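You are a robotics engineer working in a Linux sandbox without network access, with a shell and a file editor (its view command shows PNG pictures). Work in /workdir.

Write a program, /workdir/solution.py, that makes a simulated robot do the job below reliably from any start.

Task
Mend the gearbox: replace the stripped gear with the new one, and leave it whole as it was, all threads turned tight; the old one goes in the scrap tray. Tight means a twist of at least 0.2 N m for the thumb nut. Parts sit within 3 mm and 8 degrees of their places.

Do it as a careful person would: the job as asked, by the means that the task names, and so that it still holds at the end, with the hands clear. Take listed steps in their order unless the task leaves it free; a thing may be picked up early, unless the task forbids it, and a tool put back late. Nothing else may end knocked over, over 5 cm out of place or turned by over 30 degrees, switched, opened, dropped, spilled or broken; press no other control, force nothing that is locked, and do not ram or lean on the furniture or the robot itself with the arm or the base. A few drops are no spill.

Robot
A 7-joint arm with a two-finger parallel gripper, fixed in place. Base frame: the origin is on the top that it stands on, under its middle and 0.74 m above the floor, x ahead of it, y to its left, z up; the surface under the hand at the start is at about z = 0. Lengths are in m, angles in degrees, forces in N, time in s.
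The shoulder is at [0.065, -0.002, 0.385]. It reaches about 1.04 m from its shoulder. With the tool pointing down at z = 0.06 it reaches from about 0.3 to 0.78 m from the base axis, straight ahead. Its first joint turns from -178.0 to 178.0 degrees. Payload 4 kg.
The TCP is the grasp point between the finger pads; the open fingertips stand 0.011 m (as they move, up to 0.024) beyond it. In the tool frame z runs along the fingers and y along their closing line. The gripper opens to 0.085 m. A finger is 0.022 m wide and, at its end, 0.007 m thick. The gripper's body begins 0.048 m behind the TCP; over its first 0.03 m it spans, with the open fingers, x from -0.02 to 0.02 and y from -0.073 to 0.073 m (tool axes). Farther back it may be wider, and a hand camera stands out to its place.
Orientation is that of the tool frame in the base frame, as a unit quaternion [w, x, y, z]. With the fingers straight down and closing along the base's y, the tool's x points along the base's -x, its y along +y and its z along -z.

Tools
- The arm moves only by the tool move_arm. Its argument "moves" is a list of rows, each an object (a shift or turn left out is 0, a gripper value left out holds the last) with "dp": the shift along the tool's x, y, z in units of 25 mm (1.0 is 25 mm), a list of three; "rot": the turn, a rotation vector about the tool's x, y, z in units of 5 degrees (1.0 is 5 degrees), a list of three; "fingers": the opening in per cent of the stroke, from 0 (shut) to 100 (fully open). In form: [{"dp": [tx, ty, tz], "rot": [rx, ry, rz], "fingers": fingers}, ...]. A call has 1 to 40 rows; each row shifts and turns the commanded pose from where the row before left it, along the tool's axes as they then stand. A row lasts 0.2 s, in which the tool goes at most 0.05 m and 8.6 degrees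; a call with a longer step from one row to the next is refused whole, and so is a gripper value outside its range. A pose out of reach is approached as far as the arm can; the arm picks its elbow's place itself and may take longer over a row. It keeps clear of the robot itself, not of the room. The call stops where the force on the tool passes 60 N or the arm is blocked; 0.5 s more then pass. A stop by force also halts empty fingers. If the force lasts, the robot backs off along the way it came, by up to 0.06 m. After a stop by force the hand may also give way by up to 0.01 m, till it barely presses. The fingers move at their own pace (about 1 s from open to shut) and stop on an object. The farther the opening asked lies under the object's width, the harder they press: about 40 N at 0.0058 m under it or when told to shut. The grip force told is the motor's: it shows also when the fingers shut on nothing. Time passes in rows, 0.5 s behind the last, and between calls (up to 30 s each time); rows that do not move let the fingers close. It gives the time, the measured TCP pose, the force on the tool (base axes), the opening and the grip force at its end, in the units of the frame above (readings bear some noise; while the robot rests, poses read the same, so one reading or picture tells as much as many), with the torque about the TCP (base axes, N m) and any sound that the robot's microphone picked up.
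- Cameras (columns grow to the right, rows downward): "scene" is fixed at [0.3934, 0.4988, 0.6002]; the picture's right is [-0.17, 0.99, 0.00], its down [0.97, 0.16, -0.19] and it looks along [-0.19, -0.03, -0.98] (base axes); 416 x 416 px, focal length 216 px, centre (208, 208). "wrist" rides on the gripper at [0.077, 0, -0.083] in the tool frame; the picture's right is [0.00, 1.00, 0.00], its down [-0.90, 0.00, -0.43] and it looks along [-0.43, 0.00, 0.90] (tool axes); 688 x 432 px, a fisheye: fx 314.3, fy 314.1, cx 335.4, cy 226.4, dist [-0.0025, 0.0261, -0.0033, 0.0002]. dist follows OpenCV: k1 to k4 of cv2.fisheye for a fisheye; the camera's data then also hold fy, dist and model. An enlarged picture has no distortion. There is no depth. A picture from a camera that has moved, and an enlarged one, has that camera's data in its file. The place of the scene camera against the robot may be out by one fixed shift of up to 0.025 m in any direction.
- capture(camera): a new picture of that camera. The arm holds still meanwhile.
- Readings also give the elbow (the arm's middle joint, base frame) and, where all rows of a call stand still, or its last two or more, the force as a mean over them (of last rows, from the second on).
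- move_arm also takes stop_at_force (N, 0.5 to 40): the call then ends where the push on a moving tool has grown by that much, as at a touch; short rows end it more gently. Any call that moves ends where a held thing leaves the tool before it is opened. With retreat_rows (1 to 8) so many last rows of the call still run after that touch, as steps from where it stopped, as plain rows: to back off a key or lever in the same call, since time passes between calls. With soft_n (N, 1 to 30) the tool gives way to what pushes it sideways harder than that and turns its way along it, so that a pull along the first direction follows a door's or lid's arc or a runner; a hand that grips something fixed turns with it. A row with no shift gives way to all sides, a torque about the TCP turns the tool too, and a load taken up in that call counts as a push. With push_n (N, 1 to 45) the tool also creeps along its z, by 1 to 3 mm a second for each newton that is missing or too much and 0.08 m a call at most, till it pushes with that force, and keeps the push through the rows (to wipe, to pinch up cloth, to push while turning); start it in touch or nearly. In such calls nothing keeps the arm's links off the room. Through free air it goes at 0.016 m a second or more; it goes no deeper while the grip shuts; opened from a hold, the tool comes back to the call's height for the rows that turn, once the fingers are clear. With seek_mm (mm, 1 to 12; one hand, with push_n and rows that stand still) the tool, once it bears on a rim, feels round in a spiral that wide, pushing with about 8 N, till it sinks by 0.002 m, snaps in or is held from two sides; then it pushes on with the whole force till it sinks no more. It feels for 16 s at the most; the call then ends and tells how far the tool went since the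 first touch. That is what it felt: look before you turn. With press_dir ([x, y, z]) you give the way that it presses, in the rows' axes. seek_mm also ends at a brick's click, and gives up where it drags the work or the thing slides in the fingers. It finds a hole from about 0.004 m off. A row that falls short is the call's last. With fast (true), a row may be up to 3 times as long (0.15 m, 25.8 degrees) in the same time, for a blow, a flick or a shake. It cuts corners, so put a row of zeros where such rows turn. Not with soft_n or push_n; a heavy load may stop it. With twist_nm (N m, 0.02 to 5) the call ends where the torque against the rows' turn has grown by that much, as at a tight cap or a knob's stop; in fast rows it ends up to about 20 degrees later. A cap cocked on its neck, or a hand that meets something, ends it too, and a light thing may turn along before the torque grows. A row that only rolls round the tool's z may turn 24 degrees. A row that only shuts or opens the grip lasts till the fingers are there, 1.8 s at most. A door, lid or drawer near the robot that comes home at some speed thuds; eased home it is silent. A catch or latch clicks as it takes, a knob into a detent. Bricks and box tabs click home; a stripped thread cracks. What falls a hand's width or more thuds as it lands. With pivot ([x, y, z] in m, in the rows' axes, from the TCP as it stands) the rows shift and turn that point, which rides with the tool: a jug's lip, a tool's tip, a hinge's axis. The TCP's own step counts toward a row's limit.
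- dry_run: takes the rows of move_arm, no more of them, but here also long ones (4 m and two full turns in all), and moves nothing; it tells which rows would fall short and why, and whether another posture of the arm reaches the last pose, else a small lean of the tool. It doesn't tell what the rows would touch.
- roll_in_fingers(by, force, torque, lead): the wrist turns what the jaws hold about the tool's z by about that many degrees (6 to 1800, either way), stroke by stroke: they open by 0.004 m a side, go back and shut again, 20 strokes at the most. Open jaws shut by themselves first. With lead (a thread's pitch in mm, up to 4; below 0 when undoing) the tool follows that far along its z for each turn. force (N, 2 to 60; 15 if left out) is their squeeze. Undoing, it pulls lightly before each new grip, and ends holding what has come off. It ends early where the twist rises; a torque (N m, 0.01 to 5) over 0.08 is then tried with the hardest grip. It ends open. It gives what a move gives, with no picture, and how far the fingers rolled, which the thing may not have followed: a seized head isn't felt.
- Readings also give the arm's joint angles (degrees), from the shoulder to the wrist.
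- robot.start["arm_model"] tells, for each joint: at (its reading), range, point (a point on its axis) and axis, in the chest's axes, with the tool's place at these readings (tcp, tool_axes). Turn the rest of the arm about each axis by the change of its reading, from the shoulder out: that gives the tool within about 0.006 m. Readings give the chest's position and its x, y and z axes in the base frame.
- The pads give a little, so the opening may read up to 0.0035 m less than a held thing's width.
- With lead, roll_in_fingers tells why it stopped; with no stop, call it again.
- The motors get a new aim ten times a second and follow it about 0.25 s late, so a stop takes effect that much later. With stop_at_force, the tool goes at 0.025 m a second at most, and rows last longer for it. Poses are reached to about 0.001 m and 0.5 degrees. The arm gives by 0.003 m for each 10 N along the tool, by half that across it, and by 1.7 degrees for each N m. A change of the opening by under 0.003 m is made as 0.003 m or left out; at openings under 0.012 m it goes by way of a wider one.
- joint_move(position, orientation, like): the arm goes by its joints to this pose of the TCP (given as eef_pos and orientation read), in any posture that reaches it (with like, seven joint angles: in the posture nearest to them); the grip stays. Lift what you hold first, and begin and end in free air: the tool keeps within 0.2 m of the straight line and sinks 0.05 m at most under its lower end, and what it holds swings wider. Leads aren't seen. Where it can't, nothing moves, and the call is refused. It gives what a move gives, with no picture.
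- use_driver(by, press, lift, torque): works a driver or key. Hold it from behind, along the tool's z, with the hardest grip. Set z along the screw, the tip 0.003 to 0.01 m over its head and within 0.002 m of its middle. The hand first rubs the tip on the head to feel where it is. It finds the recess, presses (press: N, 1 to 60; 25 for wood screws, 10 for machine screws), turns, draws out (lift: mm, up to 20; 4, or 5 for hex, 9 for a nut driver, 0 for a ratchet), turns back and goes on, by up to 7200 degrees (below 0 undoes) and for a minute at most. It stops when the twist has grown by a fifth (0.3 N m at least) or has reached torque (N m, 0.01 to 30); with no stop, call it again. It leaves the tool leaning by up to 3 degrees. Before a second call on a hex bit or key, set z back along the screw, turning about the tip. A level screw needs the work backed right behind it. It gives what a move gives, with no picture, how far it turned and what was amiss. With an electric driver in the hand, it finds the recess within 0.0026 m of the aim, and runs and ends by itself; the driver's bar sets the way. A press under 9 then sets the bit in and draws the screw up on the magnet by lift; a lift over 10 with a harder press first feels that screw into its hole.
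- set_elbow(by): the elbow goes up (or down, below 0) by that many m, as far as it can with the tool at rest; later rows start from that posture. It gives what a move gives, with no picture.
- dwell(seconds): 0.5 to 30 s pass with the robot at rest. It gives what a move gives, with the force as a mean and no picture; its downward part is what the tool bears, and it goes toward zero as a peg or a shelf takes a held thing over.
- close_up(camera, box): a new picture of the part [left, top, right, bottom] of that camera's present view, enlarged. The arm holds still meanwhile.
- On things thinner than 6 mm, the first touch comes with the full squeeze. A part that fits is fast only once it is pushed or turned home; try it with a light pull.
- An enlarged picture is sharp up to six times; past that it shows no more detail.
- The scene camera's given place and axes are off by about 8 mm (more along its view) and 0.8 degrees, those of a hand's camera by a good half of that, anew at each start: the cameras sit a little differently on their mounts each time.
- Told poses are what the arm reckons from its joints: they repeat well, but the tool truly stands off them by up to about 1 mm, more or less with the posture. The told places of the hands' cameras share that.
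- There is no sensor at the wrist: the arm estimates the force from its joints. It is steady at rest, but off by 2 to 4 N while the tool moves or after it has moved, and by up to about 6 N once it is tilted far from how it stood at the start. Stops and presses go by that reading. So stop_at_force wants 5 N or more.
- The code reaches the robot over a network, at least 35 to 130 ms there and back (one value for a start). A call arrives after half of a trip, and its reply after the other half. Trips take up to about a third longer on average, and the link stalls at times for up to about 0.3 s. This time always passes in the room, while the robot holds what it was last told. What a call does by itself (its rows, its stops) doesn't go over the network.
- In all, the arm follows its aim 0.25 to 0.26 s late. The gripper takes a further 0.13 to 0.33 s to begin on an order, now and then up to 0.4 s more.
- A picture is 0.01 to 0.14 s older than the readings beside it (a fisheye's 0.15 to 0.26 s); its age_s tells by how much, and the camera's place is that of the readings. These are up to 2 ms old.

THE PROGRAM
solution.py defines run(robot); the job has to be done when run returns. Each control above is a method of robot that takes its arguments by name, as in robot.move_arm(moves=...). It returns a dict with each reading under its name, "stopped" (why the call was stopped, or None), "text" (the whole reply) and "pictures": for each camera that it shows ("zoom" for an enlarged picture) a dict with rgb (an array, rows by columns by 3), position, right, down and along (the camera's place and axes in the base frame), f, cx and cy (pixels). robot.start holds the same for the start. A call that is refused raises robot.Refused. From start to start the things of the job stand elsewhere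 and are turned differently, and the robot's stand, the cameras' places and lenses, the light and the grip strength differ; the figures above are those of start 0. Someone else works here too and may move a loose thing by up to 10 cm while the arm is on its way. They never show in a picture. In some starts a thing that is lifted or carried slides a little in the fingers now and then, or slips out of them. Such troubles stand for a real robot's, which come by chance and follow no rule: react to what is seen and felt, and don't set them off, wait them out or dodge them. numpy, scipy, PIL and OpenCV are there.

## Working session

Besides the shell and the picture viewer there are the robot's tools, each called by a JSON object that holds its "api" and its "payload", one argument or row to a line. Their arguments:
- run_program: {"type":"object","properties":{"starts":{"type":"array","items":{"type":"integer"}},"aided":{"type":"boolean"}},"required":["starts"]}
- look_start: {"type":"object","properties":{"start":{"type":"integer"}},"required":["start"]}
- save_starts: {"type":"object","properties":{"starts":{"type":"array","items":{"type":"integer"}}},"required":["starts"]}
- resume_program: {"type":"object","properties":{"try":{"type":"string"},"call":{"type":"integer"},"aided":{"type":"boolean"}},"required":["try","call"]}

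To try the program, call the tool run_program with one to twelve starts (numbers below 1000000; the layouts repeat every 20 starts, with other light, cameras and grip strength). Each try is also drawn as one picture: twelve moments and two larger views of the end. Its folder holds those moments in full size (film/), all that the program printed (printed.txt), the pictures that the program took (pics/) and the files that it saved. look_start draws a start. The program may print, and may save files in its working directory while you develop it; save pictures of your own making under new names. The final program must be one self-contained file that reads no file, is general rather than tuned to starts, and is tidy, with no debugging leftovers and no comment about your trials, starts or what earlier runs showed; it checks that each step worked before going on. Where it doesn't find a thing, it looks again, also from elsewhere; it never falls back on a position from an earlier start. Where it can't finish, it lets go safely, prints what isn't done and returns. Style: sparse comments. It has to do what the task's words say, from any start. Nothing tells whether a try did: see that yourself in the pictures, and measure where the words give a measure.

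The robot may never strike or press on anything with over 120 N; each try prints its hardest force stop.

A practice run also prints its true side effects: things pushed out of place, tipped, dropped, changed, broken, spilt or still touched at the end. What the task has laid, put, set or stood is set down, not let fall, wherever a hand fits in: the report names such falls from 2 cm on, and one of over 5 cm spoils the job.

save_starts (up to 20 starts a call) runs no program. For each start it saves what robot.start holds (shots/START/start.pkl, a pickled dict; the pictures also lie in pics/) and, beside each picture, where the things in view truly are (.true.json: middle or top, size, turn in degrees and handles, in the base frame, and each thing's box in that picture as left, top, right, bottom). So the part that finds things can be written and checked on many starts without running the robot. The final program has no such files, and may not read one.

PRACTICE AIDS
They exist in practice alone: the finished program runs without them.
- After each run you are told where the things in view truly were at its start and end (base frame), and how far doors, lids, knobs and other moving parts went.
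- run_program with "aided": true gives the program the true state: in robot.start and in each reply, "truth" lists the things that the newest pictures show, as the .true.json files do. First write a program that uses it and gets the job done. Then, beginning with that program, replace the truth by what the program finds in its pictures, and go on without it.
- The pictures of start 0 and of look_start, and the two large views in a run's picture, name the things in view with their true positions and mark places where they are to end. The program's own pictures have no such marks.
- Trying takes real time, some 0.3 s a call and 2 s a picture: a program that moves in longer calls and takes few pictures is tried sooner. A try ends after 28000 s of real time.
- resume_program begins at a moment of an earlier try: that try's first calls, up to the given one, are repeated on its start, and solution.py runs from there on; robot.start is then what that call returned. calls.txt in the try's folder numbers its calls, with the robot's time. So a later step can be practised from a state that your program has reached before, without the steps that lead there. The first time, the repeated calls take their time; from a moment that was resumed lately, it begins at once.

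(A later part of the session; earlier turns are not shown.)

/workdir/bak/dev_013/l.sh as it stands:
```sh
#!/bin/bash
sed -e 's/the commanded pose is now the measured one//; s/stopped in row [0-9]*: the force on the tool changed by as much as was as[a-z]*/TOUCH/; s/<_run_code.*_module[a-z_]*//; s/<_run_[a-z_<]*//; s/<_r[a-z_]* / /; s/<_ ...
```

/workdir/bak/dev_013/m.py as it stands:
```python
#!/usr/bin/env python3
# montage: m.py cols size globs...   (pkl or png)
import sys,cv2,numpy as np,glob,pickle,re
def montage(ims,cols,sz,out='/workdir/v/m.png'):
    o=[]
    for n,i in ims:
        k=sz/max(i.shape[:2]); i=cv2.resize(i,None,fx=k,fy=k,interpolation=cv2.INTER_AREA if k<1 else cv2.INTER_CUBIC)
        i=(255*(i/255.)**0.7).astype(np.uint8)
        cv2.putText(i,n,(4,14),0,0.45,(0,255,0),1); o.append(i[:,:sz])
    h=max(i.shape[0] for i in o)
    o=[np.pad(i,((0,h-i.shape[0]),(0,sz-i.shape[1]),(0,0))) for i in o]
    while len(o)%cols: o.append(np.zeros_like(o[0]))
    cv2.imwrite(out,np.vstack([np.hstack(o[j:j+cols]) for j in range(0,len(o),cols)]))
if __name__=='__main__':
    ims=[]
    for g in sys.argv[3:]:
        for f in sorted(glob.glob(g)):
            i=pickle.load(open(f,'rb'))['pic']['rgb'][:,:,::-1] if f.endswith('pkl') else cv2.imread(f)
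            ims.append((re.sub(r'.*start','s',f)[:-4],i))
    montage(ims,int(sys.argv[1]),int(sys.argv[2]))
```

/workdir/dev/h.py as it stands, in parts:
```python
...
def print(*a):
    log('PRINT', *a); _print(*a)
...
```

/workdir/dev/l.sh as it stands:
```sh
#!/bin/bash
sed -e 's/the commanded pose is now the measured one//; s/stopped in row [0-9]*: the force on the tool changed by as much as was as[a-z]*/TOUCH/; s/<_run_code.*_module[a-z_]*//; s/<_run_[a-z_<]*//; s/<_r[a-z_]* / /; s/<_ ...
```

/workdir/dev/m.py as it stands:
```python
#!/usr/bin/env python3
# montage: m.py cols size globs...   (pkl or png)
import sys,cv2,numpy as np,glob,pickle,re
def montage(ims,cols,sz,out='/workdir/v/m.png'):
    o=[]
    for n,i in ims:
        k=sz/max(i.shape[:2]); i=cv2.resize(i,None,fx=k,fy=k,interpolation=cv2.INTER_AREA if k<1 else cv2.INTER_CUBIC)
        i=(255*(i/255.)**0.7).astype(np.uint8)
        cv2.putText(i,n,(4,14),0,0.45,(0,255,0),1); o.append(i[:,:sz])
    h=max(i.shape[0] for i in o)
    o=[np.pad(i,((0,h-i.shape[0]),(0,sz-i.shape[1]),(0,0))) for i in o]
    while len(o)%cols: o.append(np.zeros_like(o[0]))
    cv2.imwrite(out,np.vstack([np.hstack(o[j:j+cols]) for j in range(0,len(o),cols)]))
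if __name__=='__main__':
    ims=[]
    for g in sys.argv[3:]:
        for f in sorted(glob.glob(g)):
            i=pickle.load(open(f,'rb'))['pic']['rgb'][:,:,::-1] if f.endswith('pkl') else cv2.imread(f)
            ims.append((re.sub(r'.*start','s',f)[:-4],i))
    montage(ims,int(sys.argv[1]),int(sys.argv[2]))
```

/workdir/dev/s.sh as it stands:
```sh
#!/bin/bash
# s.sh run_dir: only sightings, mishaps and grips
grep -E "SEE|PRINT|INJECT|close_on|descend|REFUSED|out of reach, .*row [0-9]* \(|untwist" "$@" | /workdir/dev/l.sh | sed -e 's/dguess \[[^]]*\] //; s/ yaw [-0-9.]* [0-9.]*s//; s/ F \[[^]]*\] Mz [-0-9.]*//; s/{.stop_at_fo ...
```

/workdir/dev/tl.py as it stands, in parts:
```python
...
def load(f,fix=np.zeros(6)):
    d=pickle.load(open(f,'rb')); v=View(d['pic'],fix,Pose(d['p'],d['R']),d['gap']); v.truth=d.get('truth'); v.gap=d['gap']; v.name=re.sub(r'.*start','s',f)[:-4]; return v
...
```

```bash
cd /workdir
cat runs/016_start40/log.txt | dev/l.sh | cut -c1-250; for s in 46 10 18; do echo == $s; dev/s.sh runs/016_start$s/log.txt | grep -A7 -E "slipped|INJECT drop bridge" | tail -9; done
```

```text
1 1 rise<first_views<search<find_gearbox<_w p [-19.6 471.7 338.6] F [-0.5, -0.4, -0.9] Mz 0.01 gap 85.3 q [94 26 -7 85 3 68 77] stopped in row 1: the arm was blocked (arm near the robot's body); the ['stops so far: 1']
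PRINT Stopped: the arm didn't get there: stopped in row 1: the arm was blocked (arm near the robot's body); .
PRINT Not done: finding the parts.
== 46
157 350 grip<close_on<_w p [410.4 -75.4 98.2] gap 18.0 q [-16 39 -5 123 11 16 0] 
PRINT encoder disc: it slipped out of the fingers
 SEE 16 spot encoder disc share 0.10 [602.1 -76.9 14.] tilt 180 ERR [192.2 -0.9 -70.] tilt 0
 SEE 17 spot encoder disc share 0.19 [251.2 192.8 14.] tilt 179 ERR [-158.9 268.8 -70.] tilt 0
 SEE 18 spot encoder disc share 0.21 [406.5 -92.5 103.3] tilt 177 ERR [-3.4 -16.9 19.3] tilt 0
 SEE 19 spot encoder disc share 0.14 [527.6 -94.7 94.8] tilt 175 ERR [117.4 -19.3 10.8] tilt 0
 SEE 20 spot encoder disc share 0.00 [529.7 -50.7 14.] tilt 180 ERR [119.7 25.3 -70.] tilt 0
 SEE 21 spot encoder disc share 0.15 [408.3 -81.9 62.4] tilt 4 ERR [-1.6 -5.4 -7.6] tilt 0
 SEE 23 spot encoder disc share 0.09 [601. -74.8 14.1] tilt 179 ERR [191. 1.3 -69.9] tilt 0
== 10
INJECT drop bridge mount local [-21.6 -15.5 145.4]
PRINT bridge: test drop
 SEE 40 spot bridge share 0.37 [491.3 -17.7 0.8] tilt 0 ERR [0.3 -1.7 0.3] tilt 0
 SEE 41 spot bridge share 0.07 [667.5 -115.7 0.] tilt 0 ERR [176.5 -99.7 -0.5] tilt 0
 SEE 42 spot bridge share 0.06 [663.7 -138.7 0.3] tilt 0 ERR [172.6 -122.6 -0.2] tilt 0
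 SEE 44 spot bridge share 0.42 [491. -17.2 0.5] tilt 0 ERR [0. -1.2 -0.] tilt 0
 SEE 45 spot bridge share 0.14 [710.4 -81.3 -0.8] tilt 1 ERR [219.2 -65.3 -1.3] tilt 0
 SEE 46 spot bridge share 0.16 [705.6 -191.9 0.8] tilt 3 ERR [214.7 -175.5 0.3] tilt 0
== 18
INJECT drop bridge park local [-18.9 -13.1 145.2]
PRINT bridge: test drop
 SEE 12 spot bridge share 0.58 [474.3 -1.9 -0.1] tilt 1 ERR [1.3 0.2 -0.6] tilt 0
PRINT bridge: there is no way to grip the bridge
 SEE 14 spot bridge share 0.58 [474.3 -2.1 0.2] tilt 1 ERR [1.3 0. -0.3] tilt 0
PRINT bridge: there is no way to grip the bridge
 SEE 16 spot bridge share 0.59 [474.4 -2.1 0.5] tilt 1 ERR [1.5 -0. -0.] tilt 0
PRINT bridge: there is no way to grip the bridge
```

{"api": "save_starts", "payload": {
  "starts": [40]
}}

```text
shots/40: start.pkl, pics/000_scene.true.json, pics/000_wrist.true.json
```

```bash
cd /workdir && python3 - <<'EOF'
import pickle,numpy as np
for s in [40]+list(range(20)):
    d=pickle.load(open(f'shots/{s}/start.pkl','rb')); print(s,d['eef_pos'],np.round(d['joint angles']).astype(int),d['elbow'],d['orientation'],np.round(d['pictures']['scene']['position'],2))
EOF
```

```text
40 [-0.0196, 0.4716, 0.3389] [95 26 -7 85  3 69 78] [0.0499, 0.187, 0.7621] [-0.001, 0.0, 1.0, 0.0] [0.39 0.64 0.76]
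0 [0.226, 0.4456, 0.2884] [ 65  29  -7  91   4  60 107] [0.1511, 0.183, 0.7531] [-0.001, 0.001, 1.0, 0.0] [0.39 0.5  0.6 ]
1 [0.4154, 0.1893, 0.3155] [  2  22 -35 101  14  61 138] [0.2151, -0.0011, 0.7759] [0.0, 0.0, 1.0, 0.001] [0.07 0.48 0.61]
2 [0.1511, 0.4483, 0.3452] [74 23 -6 88  3 68 99] [0.1108, 0.159, 0.7712] [0.0, 0.0, 1.0, 0.0] [0.23 0.64 0.76]
3 [0.3677, -0.3071, 0.2924] [ -42   24    5   99   -2   58 -132] [0.1829, -0.1159, 0.77] [0.0, 0.0, 1.0, 0.0] [0.23 0.62 0.63]
4 [-0.1129, -0.4406, 0.2921] [-109   28    4   91   -2   60  -66] [-0.01, -0.1861, 0.7559] [0.0, -0.001, 1.0, -0.001] [ 0.21 -0.64  0.76]
5 [-0.039, -0.4583, 0.3631] [-98  24   6  84  -3  72 -75] [0.0309, -0.1668, 0.7699] [0.0, 0.0, 1.0, 0.0] [ 0.22 -0.64  0.76]
6 [0.3175, -0.3321, 0.3748] [ -50   17    3   92   -1   71 -127] [0.1352, -0.097, 0.7869] [-0.001, -0.001, 1.0, -0.001] [0.41 0.47 0.62]
7 [-0.2305, -0.3976, 0.3587] [-116   27   16   80   -8   74  -47] [-0.0311, -0.172, 0.758] [0.002, 0.0, 1.0, -0.001] [ 0.21 -0.63  0.77]
8 [0.2778, -0.3663, 0.3635] [ -56   18    4   92   -1   69 -119] [0.128, -0.1131, 0.7839] [0.0, 0.0, 1.0, 0.0] [0.23 0.62 0.63]
9 [-0.1993, -0.3913, 0.3121] [-121   26    4   90   -2   64  -55] [-0.042, -0.1581, 0.761] [0.0, 0.0, 1.0, 0.0] [ 0.05 -0.64  0.76]
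10 [0.5356, 0.1367, 0.341] [-11  36 -48  80  27  75 142] [0.2979, -0.0549, 0.7281] [0.0, 0.0, 1.0, 0.0] [0.42 0.48 0.62]
11 [0.4825, 0.2504, 0.3149] [ 15  32 -26  84  14  67 138] [0.2719, 0.0499, 0.7451] [0.001, 0.0, 1.0, 0.001] [0.07 0.49 0.61]
12 [-0.249, -0.3867, 0.3263] [-126   29    5   83   -2   68  -49] [-0.0628, -0.1619, 0.753] [0.0, 0.0, 1.0, 0.0] [ 0.04 -0.64  0.76]
13 [0.5427, -0.0338, 0.2943] [  27   36   51   90  -29   68 -150] [0.287, 0.106, 0.723] [0.0, 0.0, 1.0, 0.0] [0.07 0.49 0.77]
14 [-0.0207, -0.4591, 0.3209] [-99  26   2  90  -1  65 -79] [0.027, -0.1791, 0.7639] [0.0, 0.0, 1.0, 0.0] [ 0.21 -0.49  0.6 ]
15 [0.4698, 0.0273, 0.3504] [-43  44 -85  95  44  83 133] [0.2601, -0.2041, 0.694] [0.0, 0.0, 1.0, 0.0] [0.08 0.5  0.77]
16 [0.2137, -0.4307, 0.344] [ -68   23    4   89   -2   68 -108] [0.1171, -0.1561, 0.7719] [0.0, 0.0, 1.0, 0.0] [ 0.06 -0.5   0.6 ]
17 [0.1363, -0.439, 0.3621] [-77  21   4  89  -2  70 -98] [0.0878, -0.147, 0.778] [0.0, 0.0, 1.0, 0.0] [0.22 0.62 0.62]
18 [0.2818, -0.3319, 0.3449] [ -52   16    6  100   -2   65 -122] [0.127, -0.0939, 0.7889] [0.0, 0.0, 1.0, 0.0] [0.07 0.62 0.62]
19 [0.1968, -0.4214, 0.39] [ -69   19    5   86   -2   75 -106] [0.106, -0.1319, 0.7819] [0.0, -0.001, 1.0, 0.0] [ 0.06 -0.65  0.76]
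```

View /workdir/runs/016_start40/film.png

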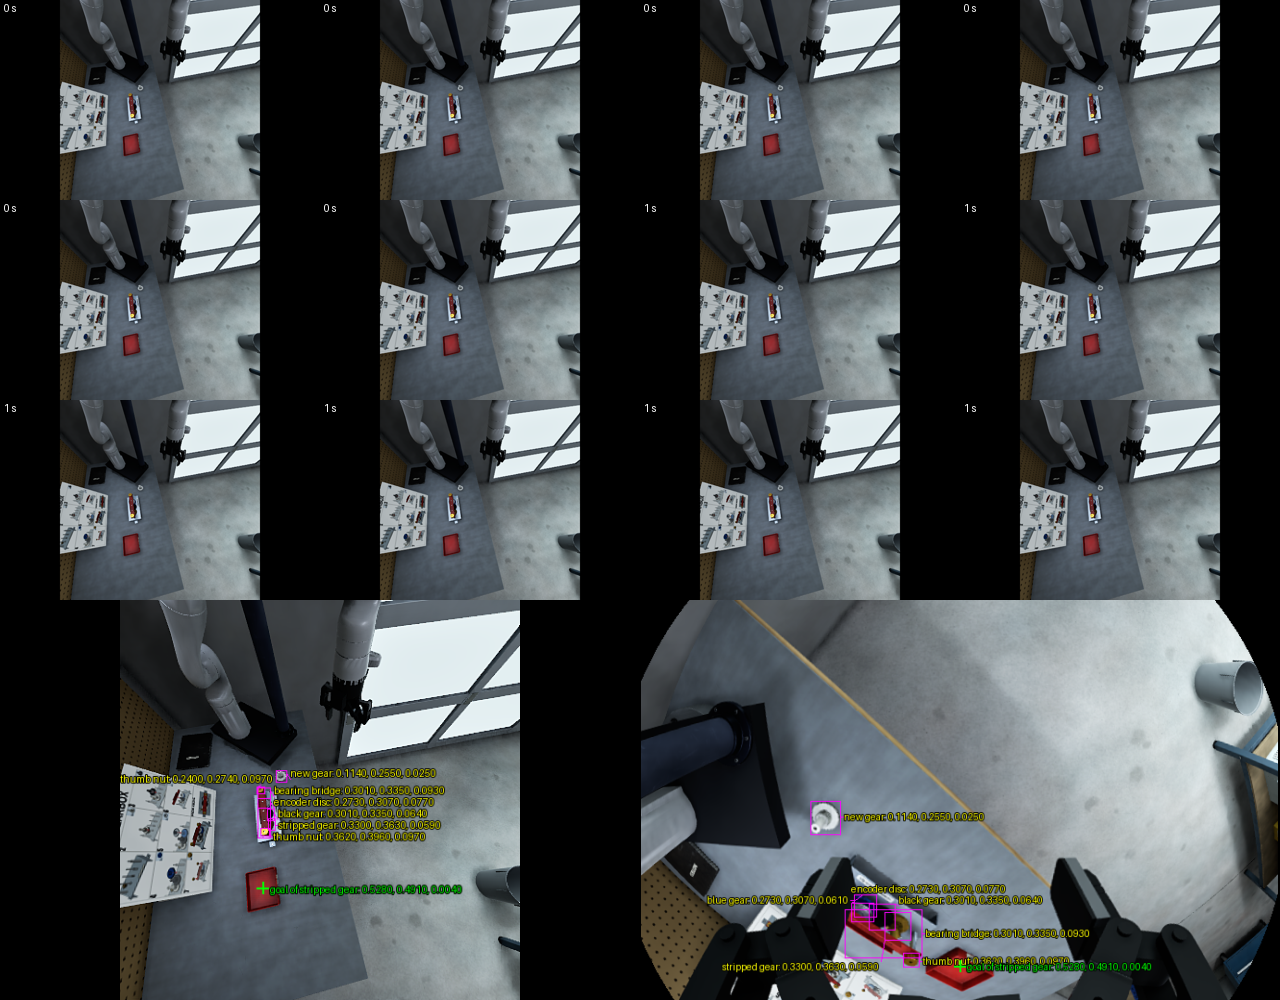

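```bash
cd /workdir && python3 - <<'EOF'
import pickle
d=pickle.load(open('shots/40/start.pkl','rb')); print(d.keys()); print(d['text'][:1500])
EOF
python3 dev/m.py 4 416 shots/40/pics/000_scene.png 'shots/[0-6]/pics/000_scene.png'
```

```text
dict_keys(['stopped', 'text', 't', 'eef_pos', 'orientation', 'ft_force', 'moment', 'opening', 'gripper_force', 'joint angles', 'elbow', 'chest position', 'chest axes', 'pictures', 'arm_model'])
t: 0.0
eef_pos: [-0.0196, 0.4716, 0.3389]
orientation: [-0.001, 0.0, 1.0, 0.0]
ft_force: [0.0, 0.0, 0.0]
moment: [0.0, 0.0, 0.0]
opening: 0.0853
gripper_force: 0.1
joint angles: [94.6, 26.5, -7.3, 85.0, 3.4, 68.7, 77.6]
elbow: [0.0499, 0.187, 0.7621]
chest position: [-0.0001, 0.0, 0.3848]
chest axes: [[1.0, -0.0002, 0.0], [0.0002, 1.0, 0.0], [0.0, 0.0, 1.0]]
```

View /workdir/v/m.png

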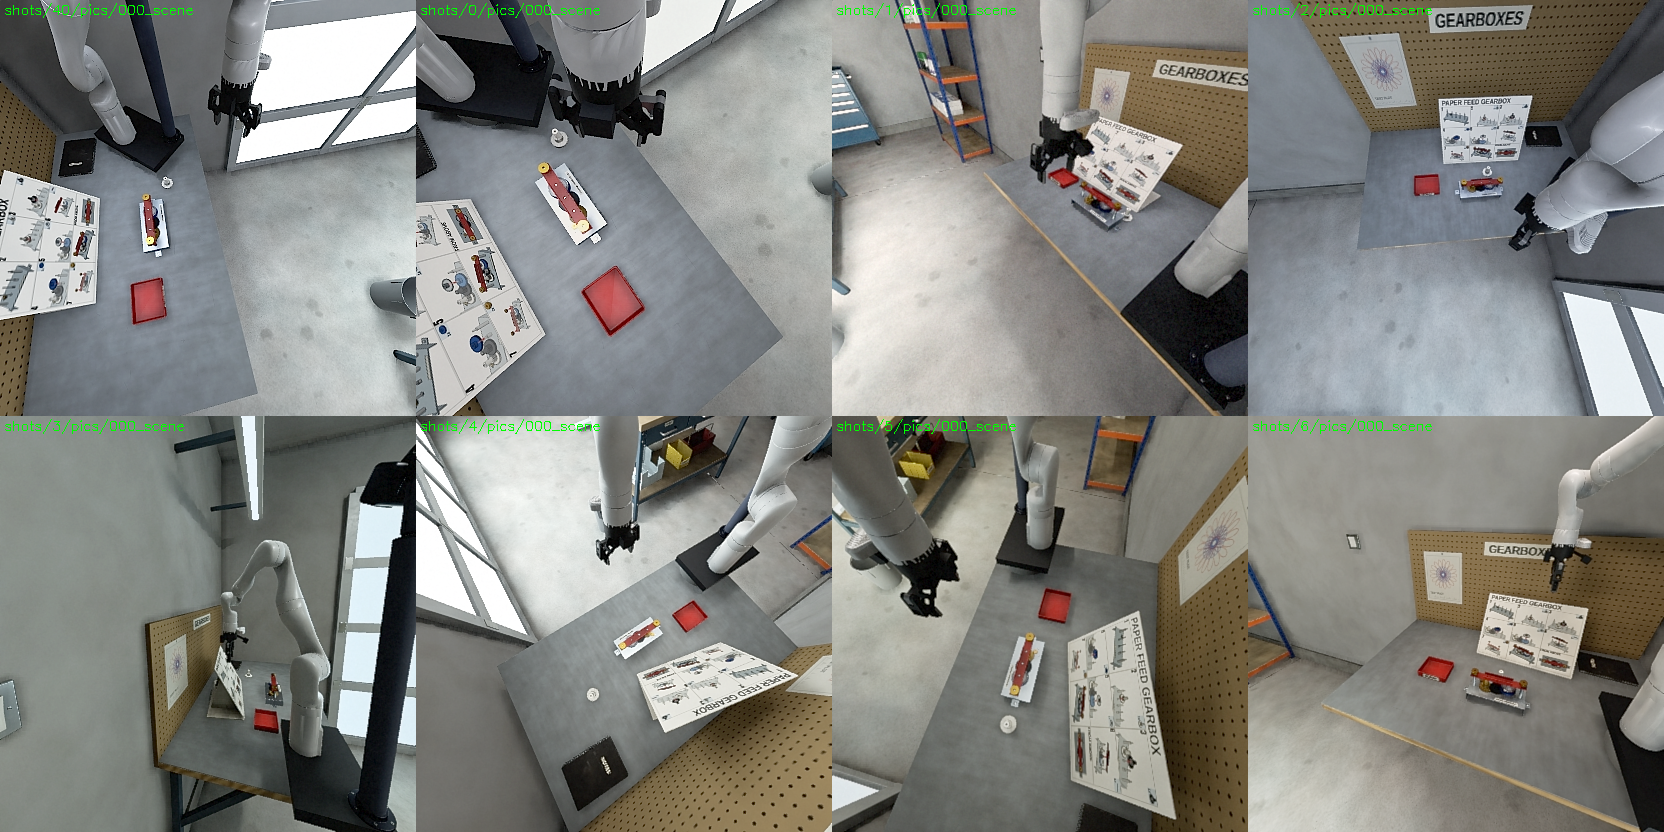

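```bash
cd /workdir; cat dev/p0_head.py dev/p1_shapes.py
```

```text
"""Replaces the stripped gear of the gearbox. Lengths are in mm, angles in degrees."""
from contextlib import suppress
from dataclasses import dataclass, replace
from functools import lru_cache
from itertools import product

import cv2
import numpy as np
from scipy import ndimage
from scipy.optimize import least_squares
from scipy.spatial import KDTree
from scipy.spatial.transform import Rotation

UP = np.array([0.0, 0.0, 1.0])
FLAT = np.array([1.0, 1.0, 0.0])
SIDE = np.array([0.0, 1.0, 0.0])
norm = np.linalg.norm


class Trouble(Exception):
    """A step did not work."""


class Dropped(Trouble):
    """The part is not in the fingers."""


class Stuck(Trouble):
    """The part does not follow the fingers."""


def wrap(angle):
    return (angle + 180.0) % 360.0 - 180.0


def turn(axis, angle=1.0):
    return Rotation.from_rotvec(np.radians(angle) * np.asarray(axis, float)).as_matrix()


def rotvec(R):
    return np.degrees(Rotation.from_matrix(R).as_rotvec())


def heading(v):
    return np.degrees(np.arctan2(v[1], v[0]))


def toward(yaw):
    return turn(UP, yaw)[:, 0]


def about(yaw, steps):
    return [yaw + sign * step for step in steps for sign in ((1, -1) if step else (1,))]


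def tilt_of(R):
    return np.degrees(np.arccos(np.clip(R[2, 2], -1, 1)))


def trued(R, axis, within_angle):
    """R, turned to have its z along the axis if it nearly has."""
    off = np.degrees(np.cross(R[:, 2], axis))
    return turn(off) @ R if R[:, 2] @ axis > np.cos(np.radians(within_angle)) else R


def hand(yaw, lean=0.0):
    """Tool axes with the camera toward yaw and the fingers leaning that way from straight down."""
    return turn(UP, yaw) @ np.diag([1.0, -1.0, -1.0]) @ turn(SIDE, lean)


@dataclass
class Pose:
    p: np.ndarray
    R: np.ndarray

    def __call__(self, points):
        return np.asarray(points, float) @ self.R.T + self.p

    def local(self, points):
        return (np.asarray(points, float) - self.p) @ self.R

    def __matmul__(self, other):
        return Pose(self(other.p), self.R @ other.R)

    def inverse(self):
        return Pose(-self.p @ self.R, self.R.T)

    def shifted(self, by):
        return Pose(self.p + by, self.R)


def standing(p, yaw=0.0):
    return Pose(np.asarray(p, float), turn(UP, yaw))


# ---------------------------------------------------------------- shapes

@dataclass
class Round:
    r: float
    z0: float
    z1: float
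    teeth: float = 0.0
    x: float = 0.0
    hollow: bool = False

    def inside(self, P, margin=0.0):
        near = (P[..., 0] - self.x) ** 2 + P[..., 1] ** 2 < (self.r - self.teeth / 2 + margin) ** 2
        return near & (P[..., 2] > self.z0 - margin) & (P[..., 2] < self.z1 + margin)

    def edges(self, eye, pitch):
        for z in (self.z0, self.z1):
            for r in {self.r, self.r - self.teeth} if z == self.z1 else {self.r}:
                a = np.linspace(0, 2 * np.pi, max(12, int(6.3 * r / pitch)), endpoint=False)
                c, s = np.cos(a), np.sin(a)
                yield np.c_[self.x + r * c, r * s, z + 0 * a], np.c_[-s, c, 0 * a], 3.1 if self.teeth else 1.0
        d = np.hypot(eye[0] - self.x, eye[1])
        if not self.hollow and d > 1.5 * self.r:
            for side in (-1, 1):
                a = np.arctan2(eye[1], eye[0] - self.x) + side * np.arccos(self.r / d)
                foot = np.array([self.x + self.r * np.cos(a), self.r * np.sin(a), self.z0])
                yield line(foot, foot + UP * (self.z1 - self.z0), pitch)

    def skin(self):
        a = np.linspace(0, 2 * np.pi, 24, endpoint=False)
        return np.vstack([np.c_[self.x + self.r * np.cos(a), self.r * np.sin(a), z + 0 * a]
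                          for z in (self.z0, self.z1)])


@dataclass
class Block:
    lo: tuple
    hi: tuple
    hollow: bool = False

    def inside(self, P, margin=0.0):
        return ((P > np.subtract(self.lo, margin)) & (P < np.add(self.hi, margin))).all(-1)

    def edges(self, eye, pitch):
        corners = self.skin()
        for i in range(8):
            for bit in (1, 2, 4):
                if not i & bit:
                    yield line(corners[i], corners[i | bit], 2 * pitch)

    def skin(self):
        return np.array([[(self.hi if i >> k & 1 else self.lo)[k] for k in range(3)] for i in range(8)], float)


def line(a, b, pitch):
    n = int(norm(b - a) / pitch)
    s = (np.arange(n)[:, None] + 0.5) / max(n, 1)
    return a + s * (b - a), np.tile((b - a) / norm(b - a), (n, 1)), 1.0


def within(solids, P, margin=0.0):
    hit = np.zeros(P.shape[:-1], bool)
    for solid in solids:
        if not solid.hollow:
            hit |= solid.inside(P, margin)
    return hit


def hidden(solids, P, eye, steps, margin):
    ray = eye - P
    ray /= norm(ray, axis=1, keepdims=True)
    return within(solids, P[:, None] + steps[:, None] * ray[:, None], margin).any(1)


def fingertip(gap):
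    """How far the fingertips stand beyond the TCP at this opening."""
    return np.sqrt(57.0 ** 2 - (gap / 2 - 6.0) ** 2) - 33.0


def finger_blocks(gap):
    h, tip = gap / 2, fingertip(gap)
    spans = [(11, h, h + 7.5, tip - 38, tip), (14, h + 6, h + 17, tip - 38, tip - 10),
             (20, h + 1, h + 26, tip - 75, tip - 32), (22, 0, 73, -90, -46)]
    return [Block((-x, min(s * y0, s * y1), z0), (x, max(s * y0, s * y1), z1))
            for x, y0, y1, z0, z1 in spans for s in (-1, 1)]


@lru_cache(64)
def hand_points(gap):
    """Points on the outside of the fingers, the gripper's body, its camera and the wrist."""
    blocks = finger_blocks(gap) + [Block((-38, -42, -145), (38, 42, -80)), Block((38, -25, -115), (98, 25, -68)),
                                   Block((-44, -44, -350), (44, 44, -145))]
    points = []
    for block in blocks:
        spans = [np.linspace(a, b, int((b - a) / 6) + 2) for a, b in zip(block.lo, block.hi)]
        grid = np.stack(np.meshgrid(*spans), -1).reshape(-1, 3)
        points.append(grid[~block.inside(grid, -0.1)])
    return np.vstack(points)


def bore(height, r=3.27, x=0.0):
    return Round(r, 0, height, x=x, hollow=True)


def lifted(solids, x, z):
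    return [replace(s, x=s.x + x, z0=s.z0 + z, z1=s.z1 + z) if isinstance(s, Round)
            else Block(tuple(np.add(s.lo, (x, 0, z))), tuple(np.add(s.hi, (x, 0, z)))) for s in solids]


@dataclass(eq=False)
class Thing:
    name: str
    solids: list
    colour: str
    blot: tuple  # seen from above: half length, half width, radius
    seat: tuple = (0, 0)  # x and z of its foot in the gearbox
    grip: float = 0.0  # height of the TCP over its foot
    width: float = 0.0
    pose: Pose = None

    def __post_init__(self):
        self.skin = np.vstack([s.skin() for s in self.solids])
        self.middle = (self.skin.min(0) + self.skin.max(0)) / 2
        self.radius = norm(self.skin - self.middle, axis=1).max()
        points = np.random.default_rng(0).uniform(self.skin.min(0), self.skin.max(0), (1500, 3))
        self.body = points[within(self.solids, points)]
        self.round = not self.blot[0]
        if self.round:
            solid = [s for s in self.solids if not s.hollow]
            centre = np.average([s.z0 + s.z1 for s in solid], weights=[s.r ** 2 * (s.z1 - s.z0) for s in solid]) / 2
            self.energy = [self.depth(turn(SIDE, tilt)) + centre * np.cos(np.radians(tilt)) for tilt in range(181)]
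            self.rests = sorted({self.settle(tilt) for tilt in range(181)})

    def settle(self, tilt):
        """The tilt at which it comes to lie when let go at this one."""
        if not self.round:
            return 0
        tilt = min(int(tilt), 180)
        lowest = min((tilt, max(tilt - 1, 0), min(tilt + 1, 180)), key=self.energy.__getitem__)
        return tilt if lowest == tilt else self.settle(lowest)

    def stances(self):
        """The ways in which a round thing can lie on the level."""
        return [turn(UP, yaw) @ turn(SIDE, tilt) for tilt in self.rests
                for yaw in (range(0, 360, 15) if tilt % 180 else [0])]

    def depth(self, R):
        """How far its lowest point lies under its origin when turned by R."""
        return -(self.skin @ R[2]).min()

    def level(self, pose):
        """The height of what it lies on."""
        z = pose.p[2] - self.depth(pose.R)
        return next((known for known in (0, PLATE.hi[2]) if abs(z - known) < 7), z)

    def distance(self, P):
        """How far the points lie from it, seen from above."""
        half_length, half_width, radius = self.blot
        frame = standing(self.pose(self.middle) * FLAT, heading(self.pose.R[:, 0]))
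        return norm(np.maximum(np.abs(frame.local(P * FLAT)) - [half_length, half_width, 0], 0), axis=-1) - radius

    def resting(self, at, R):
        """The pose with its middle over the point, and its lowest point at that height."""
        return Pose(at - (R @ self.middle) * FLAT + UP * self.depth(R), R)


PITCH, STUD_X, STUD_TOP, SHAFT_TOP, THREAD_TOP = 1.0, 86.0, 101.0, 90.0, 95.0
GEAR = [Round(26, 0, 7, 2), Round(13.5, 7, 23, 2), Round(8, 23, 50), bore(50)]
BLACK = [Round(28.5, 0, 7, 2), Round(13.5, 7, 23, 2), Round(8, 23, 41), bore(41)]
BLUE = [Round(28.5, 0, 7, 2), Round(11, 7, 18), bore(18)]
DISC = [Round(26, 0, 2), Round(9, 2, 14), bore(14), Round(20.2, 2, 2, hollow=True)]
NUT = [Round(6.9, 0, 8), Round(13.15, 8, 17), bore(0, 4.3), Round(3.27, 17, 17, hollow=True)]
BRIDGE = [Block((-100, -14, 0), (100, 14, 4)), Block((-50, -14, 4), (50, -11.8, 15)),
          Block((-50, 11.8, 4), (50, 14, 15))] + [bore(4, 3.4, x) for x in (-STUD_X, -40, 0, 40, STUD_X)]
TRAY = [Block((-65, -55, 0), (65, -52, 28)), Block((-65, 52, 0), (65, 55, 28)), Block((-62, -52, 0), (62, 52, 4)),
        Block((-65, -52, 0), (-62, 52, 28)), Block((62, -52, 0), (65, 52, 28))]
PLATE = Block((-104, -48, 30), (104, 48, 33))
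FRAME = [Block((-104, -48, 0), (104, 48, 33)), Block((-125, -12, 0), (125, 12, 6))] + [
    Round(r, 33, top, x=x) for x, r, top in ((-STUD_X, 6, STUD_TOP), (-40, 3, SHAFT_TOP), (0, 3, SHAFT_TOP),
                                             (40, 3, SHAFT_TOP), (STUD_X, 6, STUD_TOP))]
CLOSED = lifted(BRIDGE, 0, 85) + lifted(NUT, STUD_X, 89) + lifted(NUT, -STUD_X, 89) + [PLATE]
```

```bash
cd /workdir; cat dev/p2_vision.py
```

```text
# ---------------------------------------------------------------- pictures

class View:
    """A picture with its camera; fix is the camera's shift and turn against its told place."""

    def __init__(self, picture, fix, tool=None, gap=85.0):
        self.rgb = np.asarray(picture["rgb"])
        self.log = np.log(self.rgb.astype(np.float32) + 25)
        self.f = np.array([picture["f"], picture.get("fy", picture["f"])])
        self.centre = np.array([picture["cx"], picture["cy"]])
        self.dist = picture.get("dist") if picture.get("model") == "fisheye" else None
        axes = Rotation.from_matrix(np.array([picture[k] for k in ("right", "down", "along")]).T).as_matrix()
        self.told = Pose(1000 * np.asarray(picture["position"]), axes)
        self.tool, self.blocks, self.ranges = tool, finger_blocks(gap), None
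        self.set_fix(fix)

    def set_fix(self, fix):
        self.camera = self.told @ Pose(np.asarray(fix[:3]), turn(fix[3:]))

    def pixel(self, P):
        c = self.camera.local(P)
        if self.dist is None:
            return c[..., :2] / np.maximum(c[..., 2:], 1.0) * self.f + self.centre - 0.5
        r = norm(c[..., :2], axis=-1, keepdims=True) + 1e-9
        t = np.arctan2(r, c[..., 2:])
        t = t * np.polyval([*self.dist[::-1], 1.0], t * t)
        return c[..., :2] / r * t * self.f + self.centre - 0.5

    def on_level(self, uv, z):
        m = (np.asarray(uv, float) + 0.5 - self.centre) / self.f
        if self.dist is not None:
            t = r = norm(m) + 1e-9
            for _ in range(8):
                t = r / np.polyval([*self.dist[::-1], 1.0], t * t)
            m = m / r * np.tan(min(t, 1.5))
        ray = self.camera.R @ [m[0], m[1], 1.0]
        return self.camera.p + ray * (z - self.camera.p[2]) / min(ray[2], -1e-3)

    def scale(self, P):
        """Pixels per mm at the point P."""
        return norm(self.pixel(P + self.camera.R[:, 0]) - self.pixel(P))

    def screen(self, bodies, point):
        """Notes where the bodies stand in front of the point's surroundings, in an enlarged picture."""
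        uv = np.stack(np.meshgrid(*[np.arange(0, n, 8) for n in self.rgb.shape[1::-1]]), -1)
        rays = np.dstack([(uv + 0.5 - self.centre) / self.f, np.ones(uv.shape[:2])]) @ self.camera.R.T
        self.ranges = np.full(uv.shape[:2], 1e4, np.float32)
        bodies = [(solids, pose) for solids, pose in bodies if norm(pose.p - point) < 200]
        for distance in self.camera.local(point)[2] + np.arange(10, -115, -2.5):
            for solids, pose in bodies:
                self.ranges[within(solids, pose.local(self.camera.p + distance * rays), 0.5)] = distance

    def shows(self, P, border=3):
        uv = self.pixel(P)
        seen = ((uv > border) & (uv < np.array(self.rgb.shape[1::-1]) - border)).all(-1)
        if self.dist is not None:
            seen &= norm(uv - self.centre, axis=-1) < 0.47 * self.rgb.shape[1]
        if self.ranges is not None:
            u, v = np.clip(uv / 8 + 0.5, 0, np.array(self.ranges.shape[::-1]) - 1).astype(int).T
            seen &= self.camera.local(P)[:, 2] < self.ranges[v, u] + 8
        if self.tool is not None:
            eye, Q = self.tool.local(self.camera.p), self.tool.local(P)
            ray = (Q - eye) / norm(Q - eye, axis=-1, keepdims=True)
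            far = norm(Q - eye, axis=-1)
            for block in self.blocks:
                with np.errstate(divide="ignore", invalid="ignore"):
                    a, b = (np.subtract(block.lo, 0.4) - eye) / ray, (np.add(block.hi, 0.4) - eye) / ray
                enter, leave = np.minimum(a, b).max(-1), np.maximum(a, b).min(-1)
                seen &= ~((enter < leave) & (enter < far) & (leave > 0))
        return seen

    def sample(self, image, uv):
        uv = uv.astype(np.float32)
        return cv2.remap(image, uv[..., 0], uv[..., 1], cv2.INTER_LINEAR, borderMode=cv2.BORDER_REPLICATE)


def outline(view, solids, pose, pitch):
    """The edge points of the solids that this view shows: points, tangents and lengths to average over."""
    eye = pose.local(view.camera.p)
    pieces = [piece for solid in solids for piece in solid.edges(eye, pitch)]
    P, T = np.vstack([p for p, _, _ in pieces]), np.vstack([t for _, t, _ in pieces])
    span = np.concatenate([np.full(len(p), s) for p, _, s in pieces])
    keep = view.shows(pose(P))
    P, T, span = P[keep], T[keep], span[keep]
    keep = np.flatnonzero(~hidden(solids, P, eye, np.r_[0.4:6:0.5, 6:70:1.2], -0.05))
    cells = np.round(view.pixel(pose(P[keep])) / (pitch * view.scale(pose.p))) @ [1, 1j]
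    keep = keep[np.unique(cells, return_index=True)[1]]
    return P[keep], T[keep], span[keep]


def in_picture(view, pose, P, T):
    uv = view.pixel(pose(P))
    along = (view.pixel(pose(P + 0.1 * T)) - uv) * 10
    across = along[:, ::-1] * [-1, 1] / (norm(along, axis=1, keepdims=True) + 1e-9)
    return uv, along, across


def saturate(contrast):
    return contrast ** 2 / (contrast ** 2 + 0.12 ** 2)


class Sweep:
    """Slides outlines over a picture, by up to reach, to where they meet the most edges."""

    def __init__(self, view, point, reach, grain):
        self.view, self.pitch = view, 2.5 * grain
        scale = view.scale(point)
        self.k = min(1.0, 1 / (0.7 * grain * scale))
        self.n = int(reach * scale * self.k) + 1
        small = cv2.resize(view.log, None, fx=self.k, fy=self.k, interpolation=cv2.INTER_AREA)
        small = cv2.GaussianBlur(small, (0, 0), 1.2)
        gx, gy = (cv2.Sobel(small, cv2.CV_32F, *d) * 0.45 for d in ((1, 0), (0, 1)))
        slopes = [norm(gx * np.cos(a) + gy * np.sin(a), axis=2) for a in np.arange(12) * np.pi / 12]
        self.maps = [np.pad(saturate(s) * s ** 2 / (s ** 2 + slopes[i - 6] ** 2 + 1e-6), self.n + 1)
                     for i, s in enumerate(slopes)]

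    def __call__(self, thing, pose):
        view, size = self.view, 2 * self.n + 1
        P, T, _ = outline(view, thing.solids, pose, self.pitch)
        if len(P) < 10:
            return -1e9, pose
        uv, _, across = in_picture(view, pose, P, T)
        bins = np.round(np.arctan2(across[:, 1], across[:, 0]) * 12 / np.pi).astype(int) % 12
        total = np.zeros((size, size), np.float32)
        for (u, v), b in zip(np.round((uv + 0.5) * self.k + 0.5).astype(int), bins):
            total += self.maps[b][v:v + size, u:u + size]
        shift = (np.array(np.unravel_index(total.argmax(), total.shape))[::-1] - self.n) / self.k
        middle = pose(thing.middle)
        moved = view.on_level(view.pixel(middle) + shift, middle[2]) - middle
        return (total.max() - 0.3 * len(P)) / np.sqrt(len(P)), pose.shifted(moved)


def nearest_edges(view, solids, pose, reach):
    P, T, span = outline(view, solids, pose, 1.2)
    if len(P) < 10:
        return P, np.zeros((len(P), 2)), np.zeros((len(P), 2)), np.zeros(len(P))
    uv, along, across = in_picture(view, pose, P, T)
    scale = view.scale(pose.p)
    step = max(0.6, reach * scale / 6)
    offsets = np.arange(-8, 9) * step
    grid = (uv[:, None, None] + offsets[:, None, None] * across[:, None, None]
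            + (np.linspace(-0.42, 0.42, 6) * span[:, None])[:, None, :, None] * along[:, None, None])
    blurred = cv2.GaussianBlur(view.log, (0, 0), max(0.8, step))
    profile = view.sample(blurred, grid.reshape(len(P), -1, 2)).reshape(len(P), 17, 6, 3).mean(2)
    slope = norm(profile[:, 2:] - profile[:, :-2], axis=2) * 1.5
    peak = (slope[:, 1:-1] >= slope[:, :-2]) & (slope[:, 1:-1] >= slope[:, 2:])
    strength = peak * saturate(slope[:, 1:-1]) * np.exp(-(offsets[2:-2] / (reach * scale + 0.5)) ** 2)
    rows, best = np.arange(len(P)), (strength * slope[:, 1:-1] ** 0.3).argmax(1)
    a, b, c = (slope[rows, best + i] for i in range(3))
    found = offsets[best + 2] + step * np.clip(0.5 * (a - c) / np.minimum(a - 2 * b + c, -1e-6), -0.5, 0.5)
    return P, uv + found[:, None] * across, across / scale, strength[rows, best]


def refine(views, solids, place, sigma, reaches=(1.5, 1.0, 0.7, 0.5, 0.35, 0.35), start=0.0):
    """Fits the parameters of place(x) to the edges. Returns x, the share of the edges that match, and a score."""
    sigma = np.asarray(sigma, float)
    x = np.zeros(len(sigma)) + start
    for reach in reaches:
        pose = place(x)
        matches = [nearest_edges(view, solids, pose, reach) for view in views]
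        strength = np.concatenate([m[3] for m in matches])

        def misses(y):
            at = place(y)
            return np.concatenate([((view.pixel(at(P)) - uv) * across).sum(1)
                                   for view, (P, uv, across, _) in zip(views, matches)])

        for _ in range(3):
            miss = misses(x)
            J = np.stack([(misses(x + 0.01 * e) - miss) / 0.01 for e in np.eye(len(x))], 1)
            w = strength / (1 + (miss / (0.4 * reach)) ** 2) / 0.4 ** 2
            x = x - np.linalg.solve(J.T * w @ J + np.diag(sigma ** -2), J.T @ (w * miss) + x / sigma ** 2)
    agree = strength * np.exp(-(misses(x) / 0.3) ** 2)
    return x, agree.sum() / max(len(agree), 30), (agree - 0.15).sum() / np.sqrt(max(len(agree), 30))


def recognise(view, thing, guesses, reach, grain, sigma):
    """The best pose of the thing near one of the guesses, and the share of its edges that match."""
    sweep = Sweep(view, guesses[0](thing.middle), reach, grain)
    ranked = sorted((sweep(thing, guess) for guess in guesses), key=lambda found: -found[0])
    stances = [round(tilt_of(pose.R) / 30) for _, pose in ranked]
    best = (-np.inf, 0.0, guesses[0])
    for _, pose in (ranked[i] for i, stance in enumerate(stances) if i < 3 or stance not in stances[:i]):
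        def place(x, pose=pose):
            R = pose.R @ turn(x[3:])
            return Pose(pose(thing.middle) + x[:3] - R @ thing.middle, R)

        reaches = grain * np.array([2.2, 1.6, 1.2, 0.9, 0.7, 0.5, 0.4, 0.4])
        x, share, score = refine([view], thing.solids, place, sigma, np.maximum(reaches, 0.35))
        best = max(best, (score, share, place(x)), key=lambda found: found[0])
    return best[2], best[1]


CELL = 2.5


def floor_grid(centre, half=550):
    steps = np.arange(-half, half, CELL)
    x, y = np.meshgrid(steps, steps)
    return centre + np.stack([x, y, 0 * x], -1)


def tint(log, colour):
    r, g, b = np.moveaxis(log, -1, 0)
    chroma = log.max(-1) - log.min(-1)
    shade = {"red": r - 2 * g + b, "yellow": g - b - np.abs(r - g) / 2, "blue": b - r,
             "light": g - np.maximum(chroma - 0.25, 0), "dark": -g - chroma}[colour]
    return np.clip(2 * shade, 0 if colour in ("red", "yellow", "blue") else -0.6, 1)


def blots(view, thing, z):
    """Places at this height where the picture has a patch of the thing's colour and size, with score and yaw."""
    grid = floor_grid(view.camera.p * FLAT + UP * z)
    seen = view.shows(grid)
    log = view.sample(view.log, view.pixel(grid))
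    shade = tint(log - np.median(log[seen], 0), thing.colour) * seen
    half_length, half_width, radius = thing.blot
    patch = floor_grid(np.zeros(3), CELL * (int((half_length + half_width + radius + 16) / CELL) + 1))
    yaws = [0] if thing.round else range(0, 180, 5)
    scores = []
    for yaw in yaws:
        out = norm(np.maximum(np.abs(patch @ turn(UP, yaw)) - [half_length, half_width, 0], 0), axis=-1) - radius
        core, rim = out <= 0, (out > 5) & (out < 16)
        scores.append(cv2.filter2D(shade, -1, core / core.sum() - rim / rim.sum()))
    score = np.max(scores, 0)
    peaks = (score == ndimage.maximum_filter(score, 15)) & (score > 0.17) & seen
    return [(score[i, j], grid[i, j], yaws[np.argmax([s[i, j] for s in scores])]) for i, j in np.argwhere(peaks)]


def off_colour(view, thing, pose):
    """The share of the thing's silhouette that has a colour which the thing can't have."""
    P = pose(thing.body)
    P = P[view.shows(P)]
    if not len(P):
        return 1.0
    r, g, b = view.sample(view.log, view.pixel(P)[None])[0].T
    foreign = {"red": r - g < 0.2, "yellow": g - b < 0.1, "blue": r - b > 0.3}
    return foreign.get(thing.colour, np.ptp([r, g, b], axis=0) > 0.5).mean()


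class Chart:
    """The bench from above: where it is bare, and where something large and unknown stands."""

    def __init__(self, box):
        self.box, self.cells = box, floor_grid(np.zeros(3))
        self.bare = np.zeros(self.cells.shape[:2], bool)
        self.known = FRAME[0].inside(self.cells, 25)
        self.free = self.unknown = None

    def add(self, view):
        grid = self.box(self.cells)
        soft = cv2.GaussianBlur(view.log, (0, 0), 0.9)
        slope = np.sqrt(sum(cv2.Sobel(soft, cv2.CV_32F, *d) ** 2 for d in ((1, 0), (0, 1))).mean(2)) / 4
        smooth = view.shows(grid) & (view.sample(slope, view.pixel(grid)) < 0.09)
        areas, _ = ndimage.label(ndimage.binary_erosion(smooth, iterations=4))
        near = areas[(norm(self.cells, axis=-1) < 170) & (areas > 0)]
        if len(near):
            self.bare |= ndimage.binary_dilation(areas == np.bincount(near).argmax(), iterations=4)
        self.measure()

    def explain(self, thing):
        self.known |= thing.distance(self.box(self.cells)) < 20
        self.measure()

    def measure(self):
        def depth(mask):
            return ndimage.distance_transform_edt(mask) * CELL

        inside = depth(~self.bare & ~self.known)
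        self.free = depth(self.bare)
        self.unknown = np.maximum(inside, 48) - depth(inside < 48)  # below 0 outside; small things drop out

    def read(self, field, P):
        cells = (self.box.local(P) - self.cells[0, 0])[..., 1::-1] / CELL
        return ndimage.map_coordinates(field, np.moveaxis(np.atleast_2d(cells), -1, 0), order=1, mode="nearest")
```

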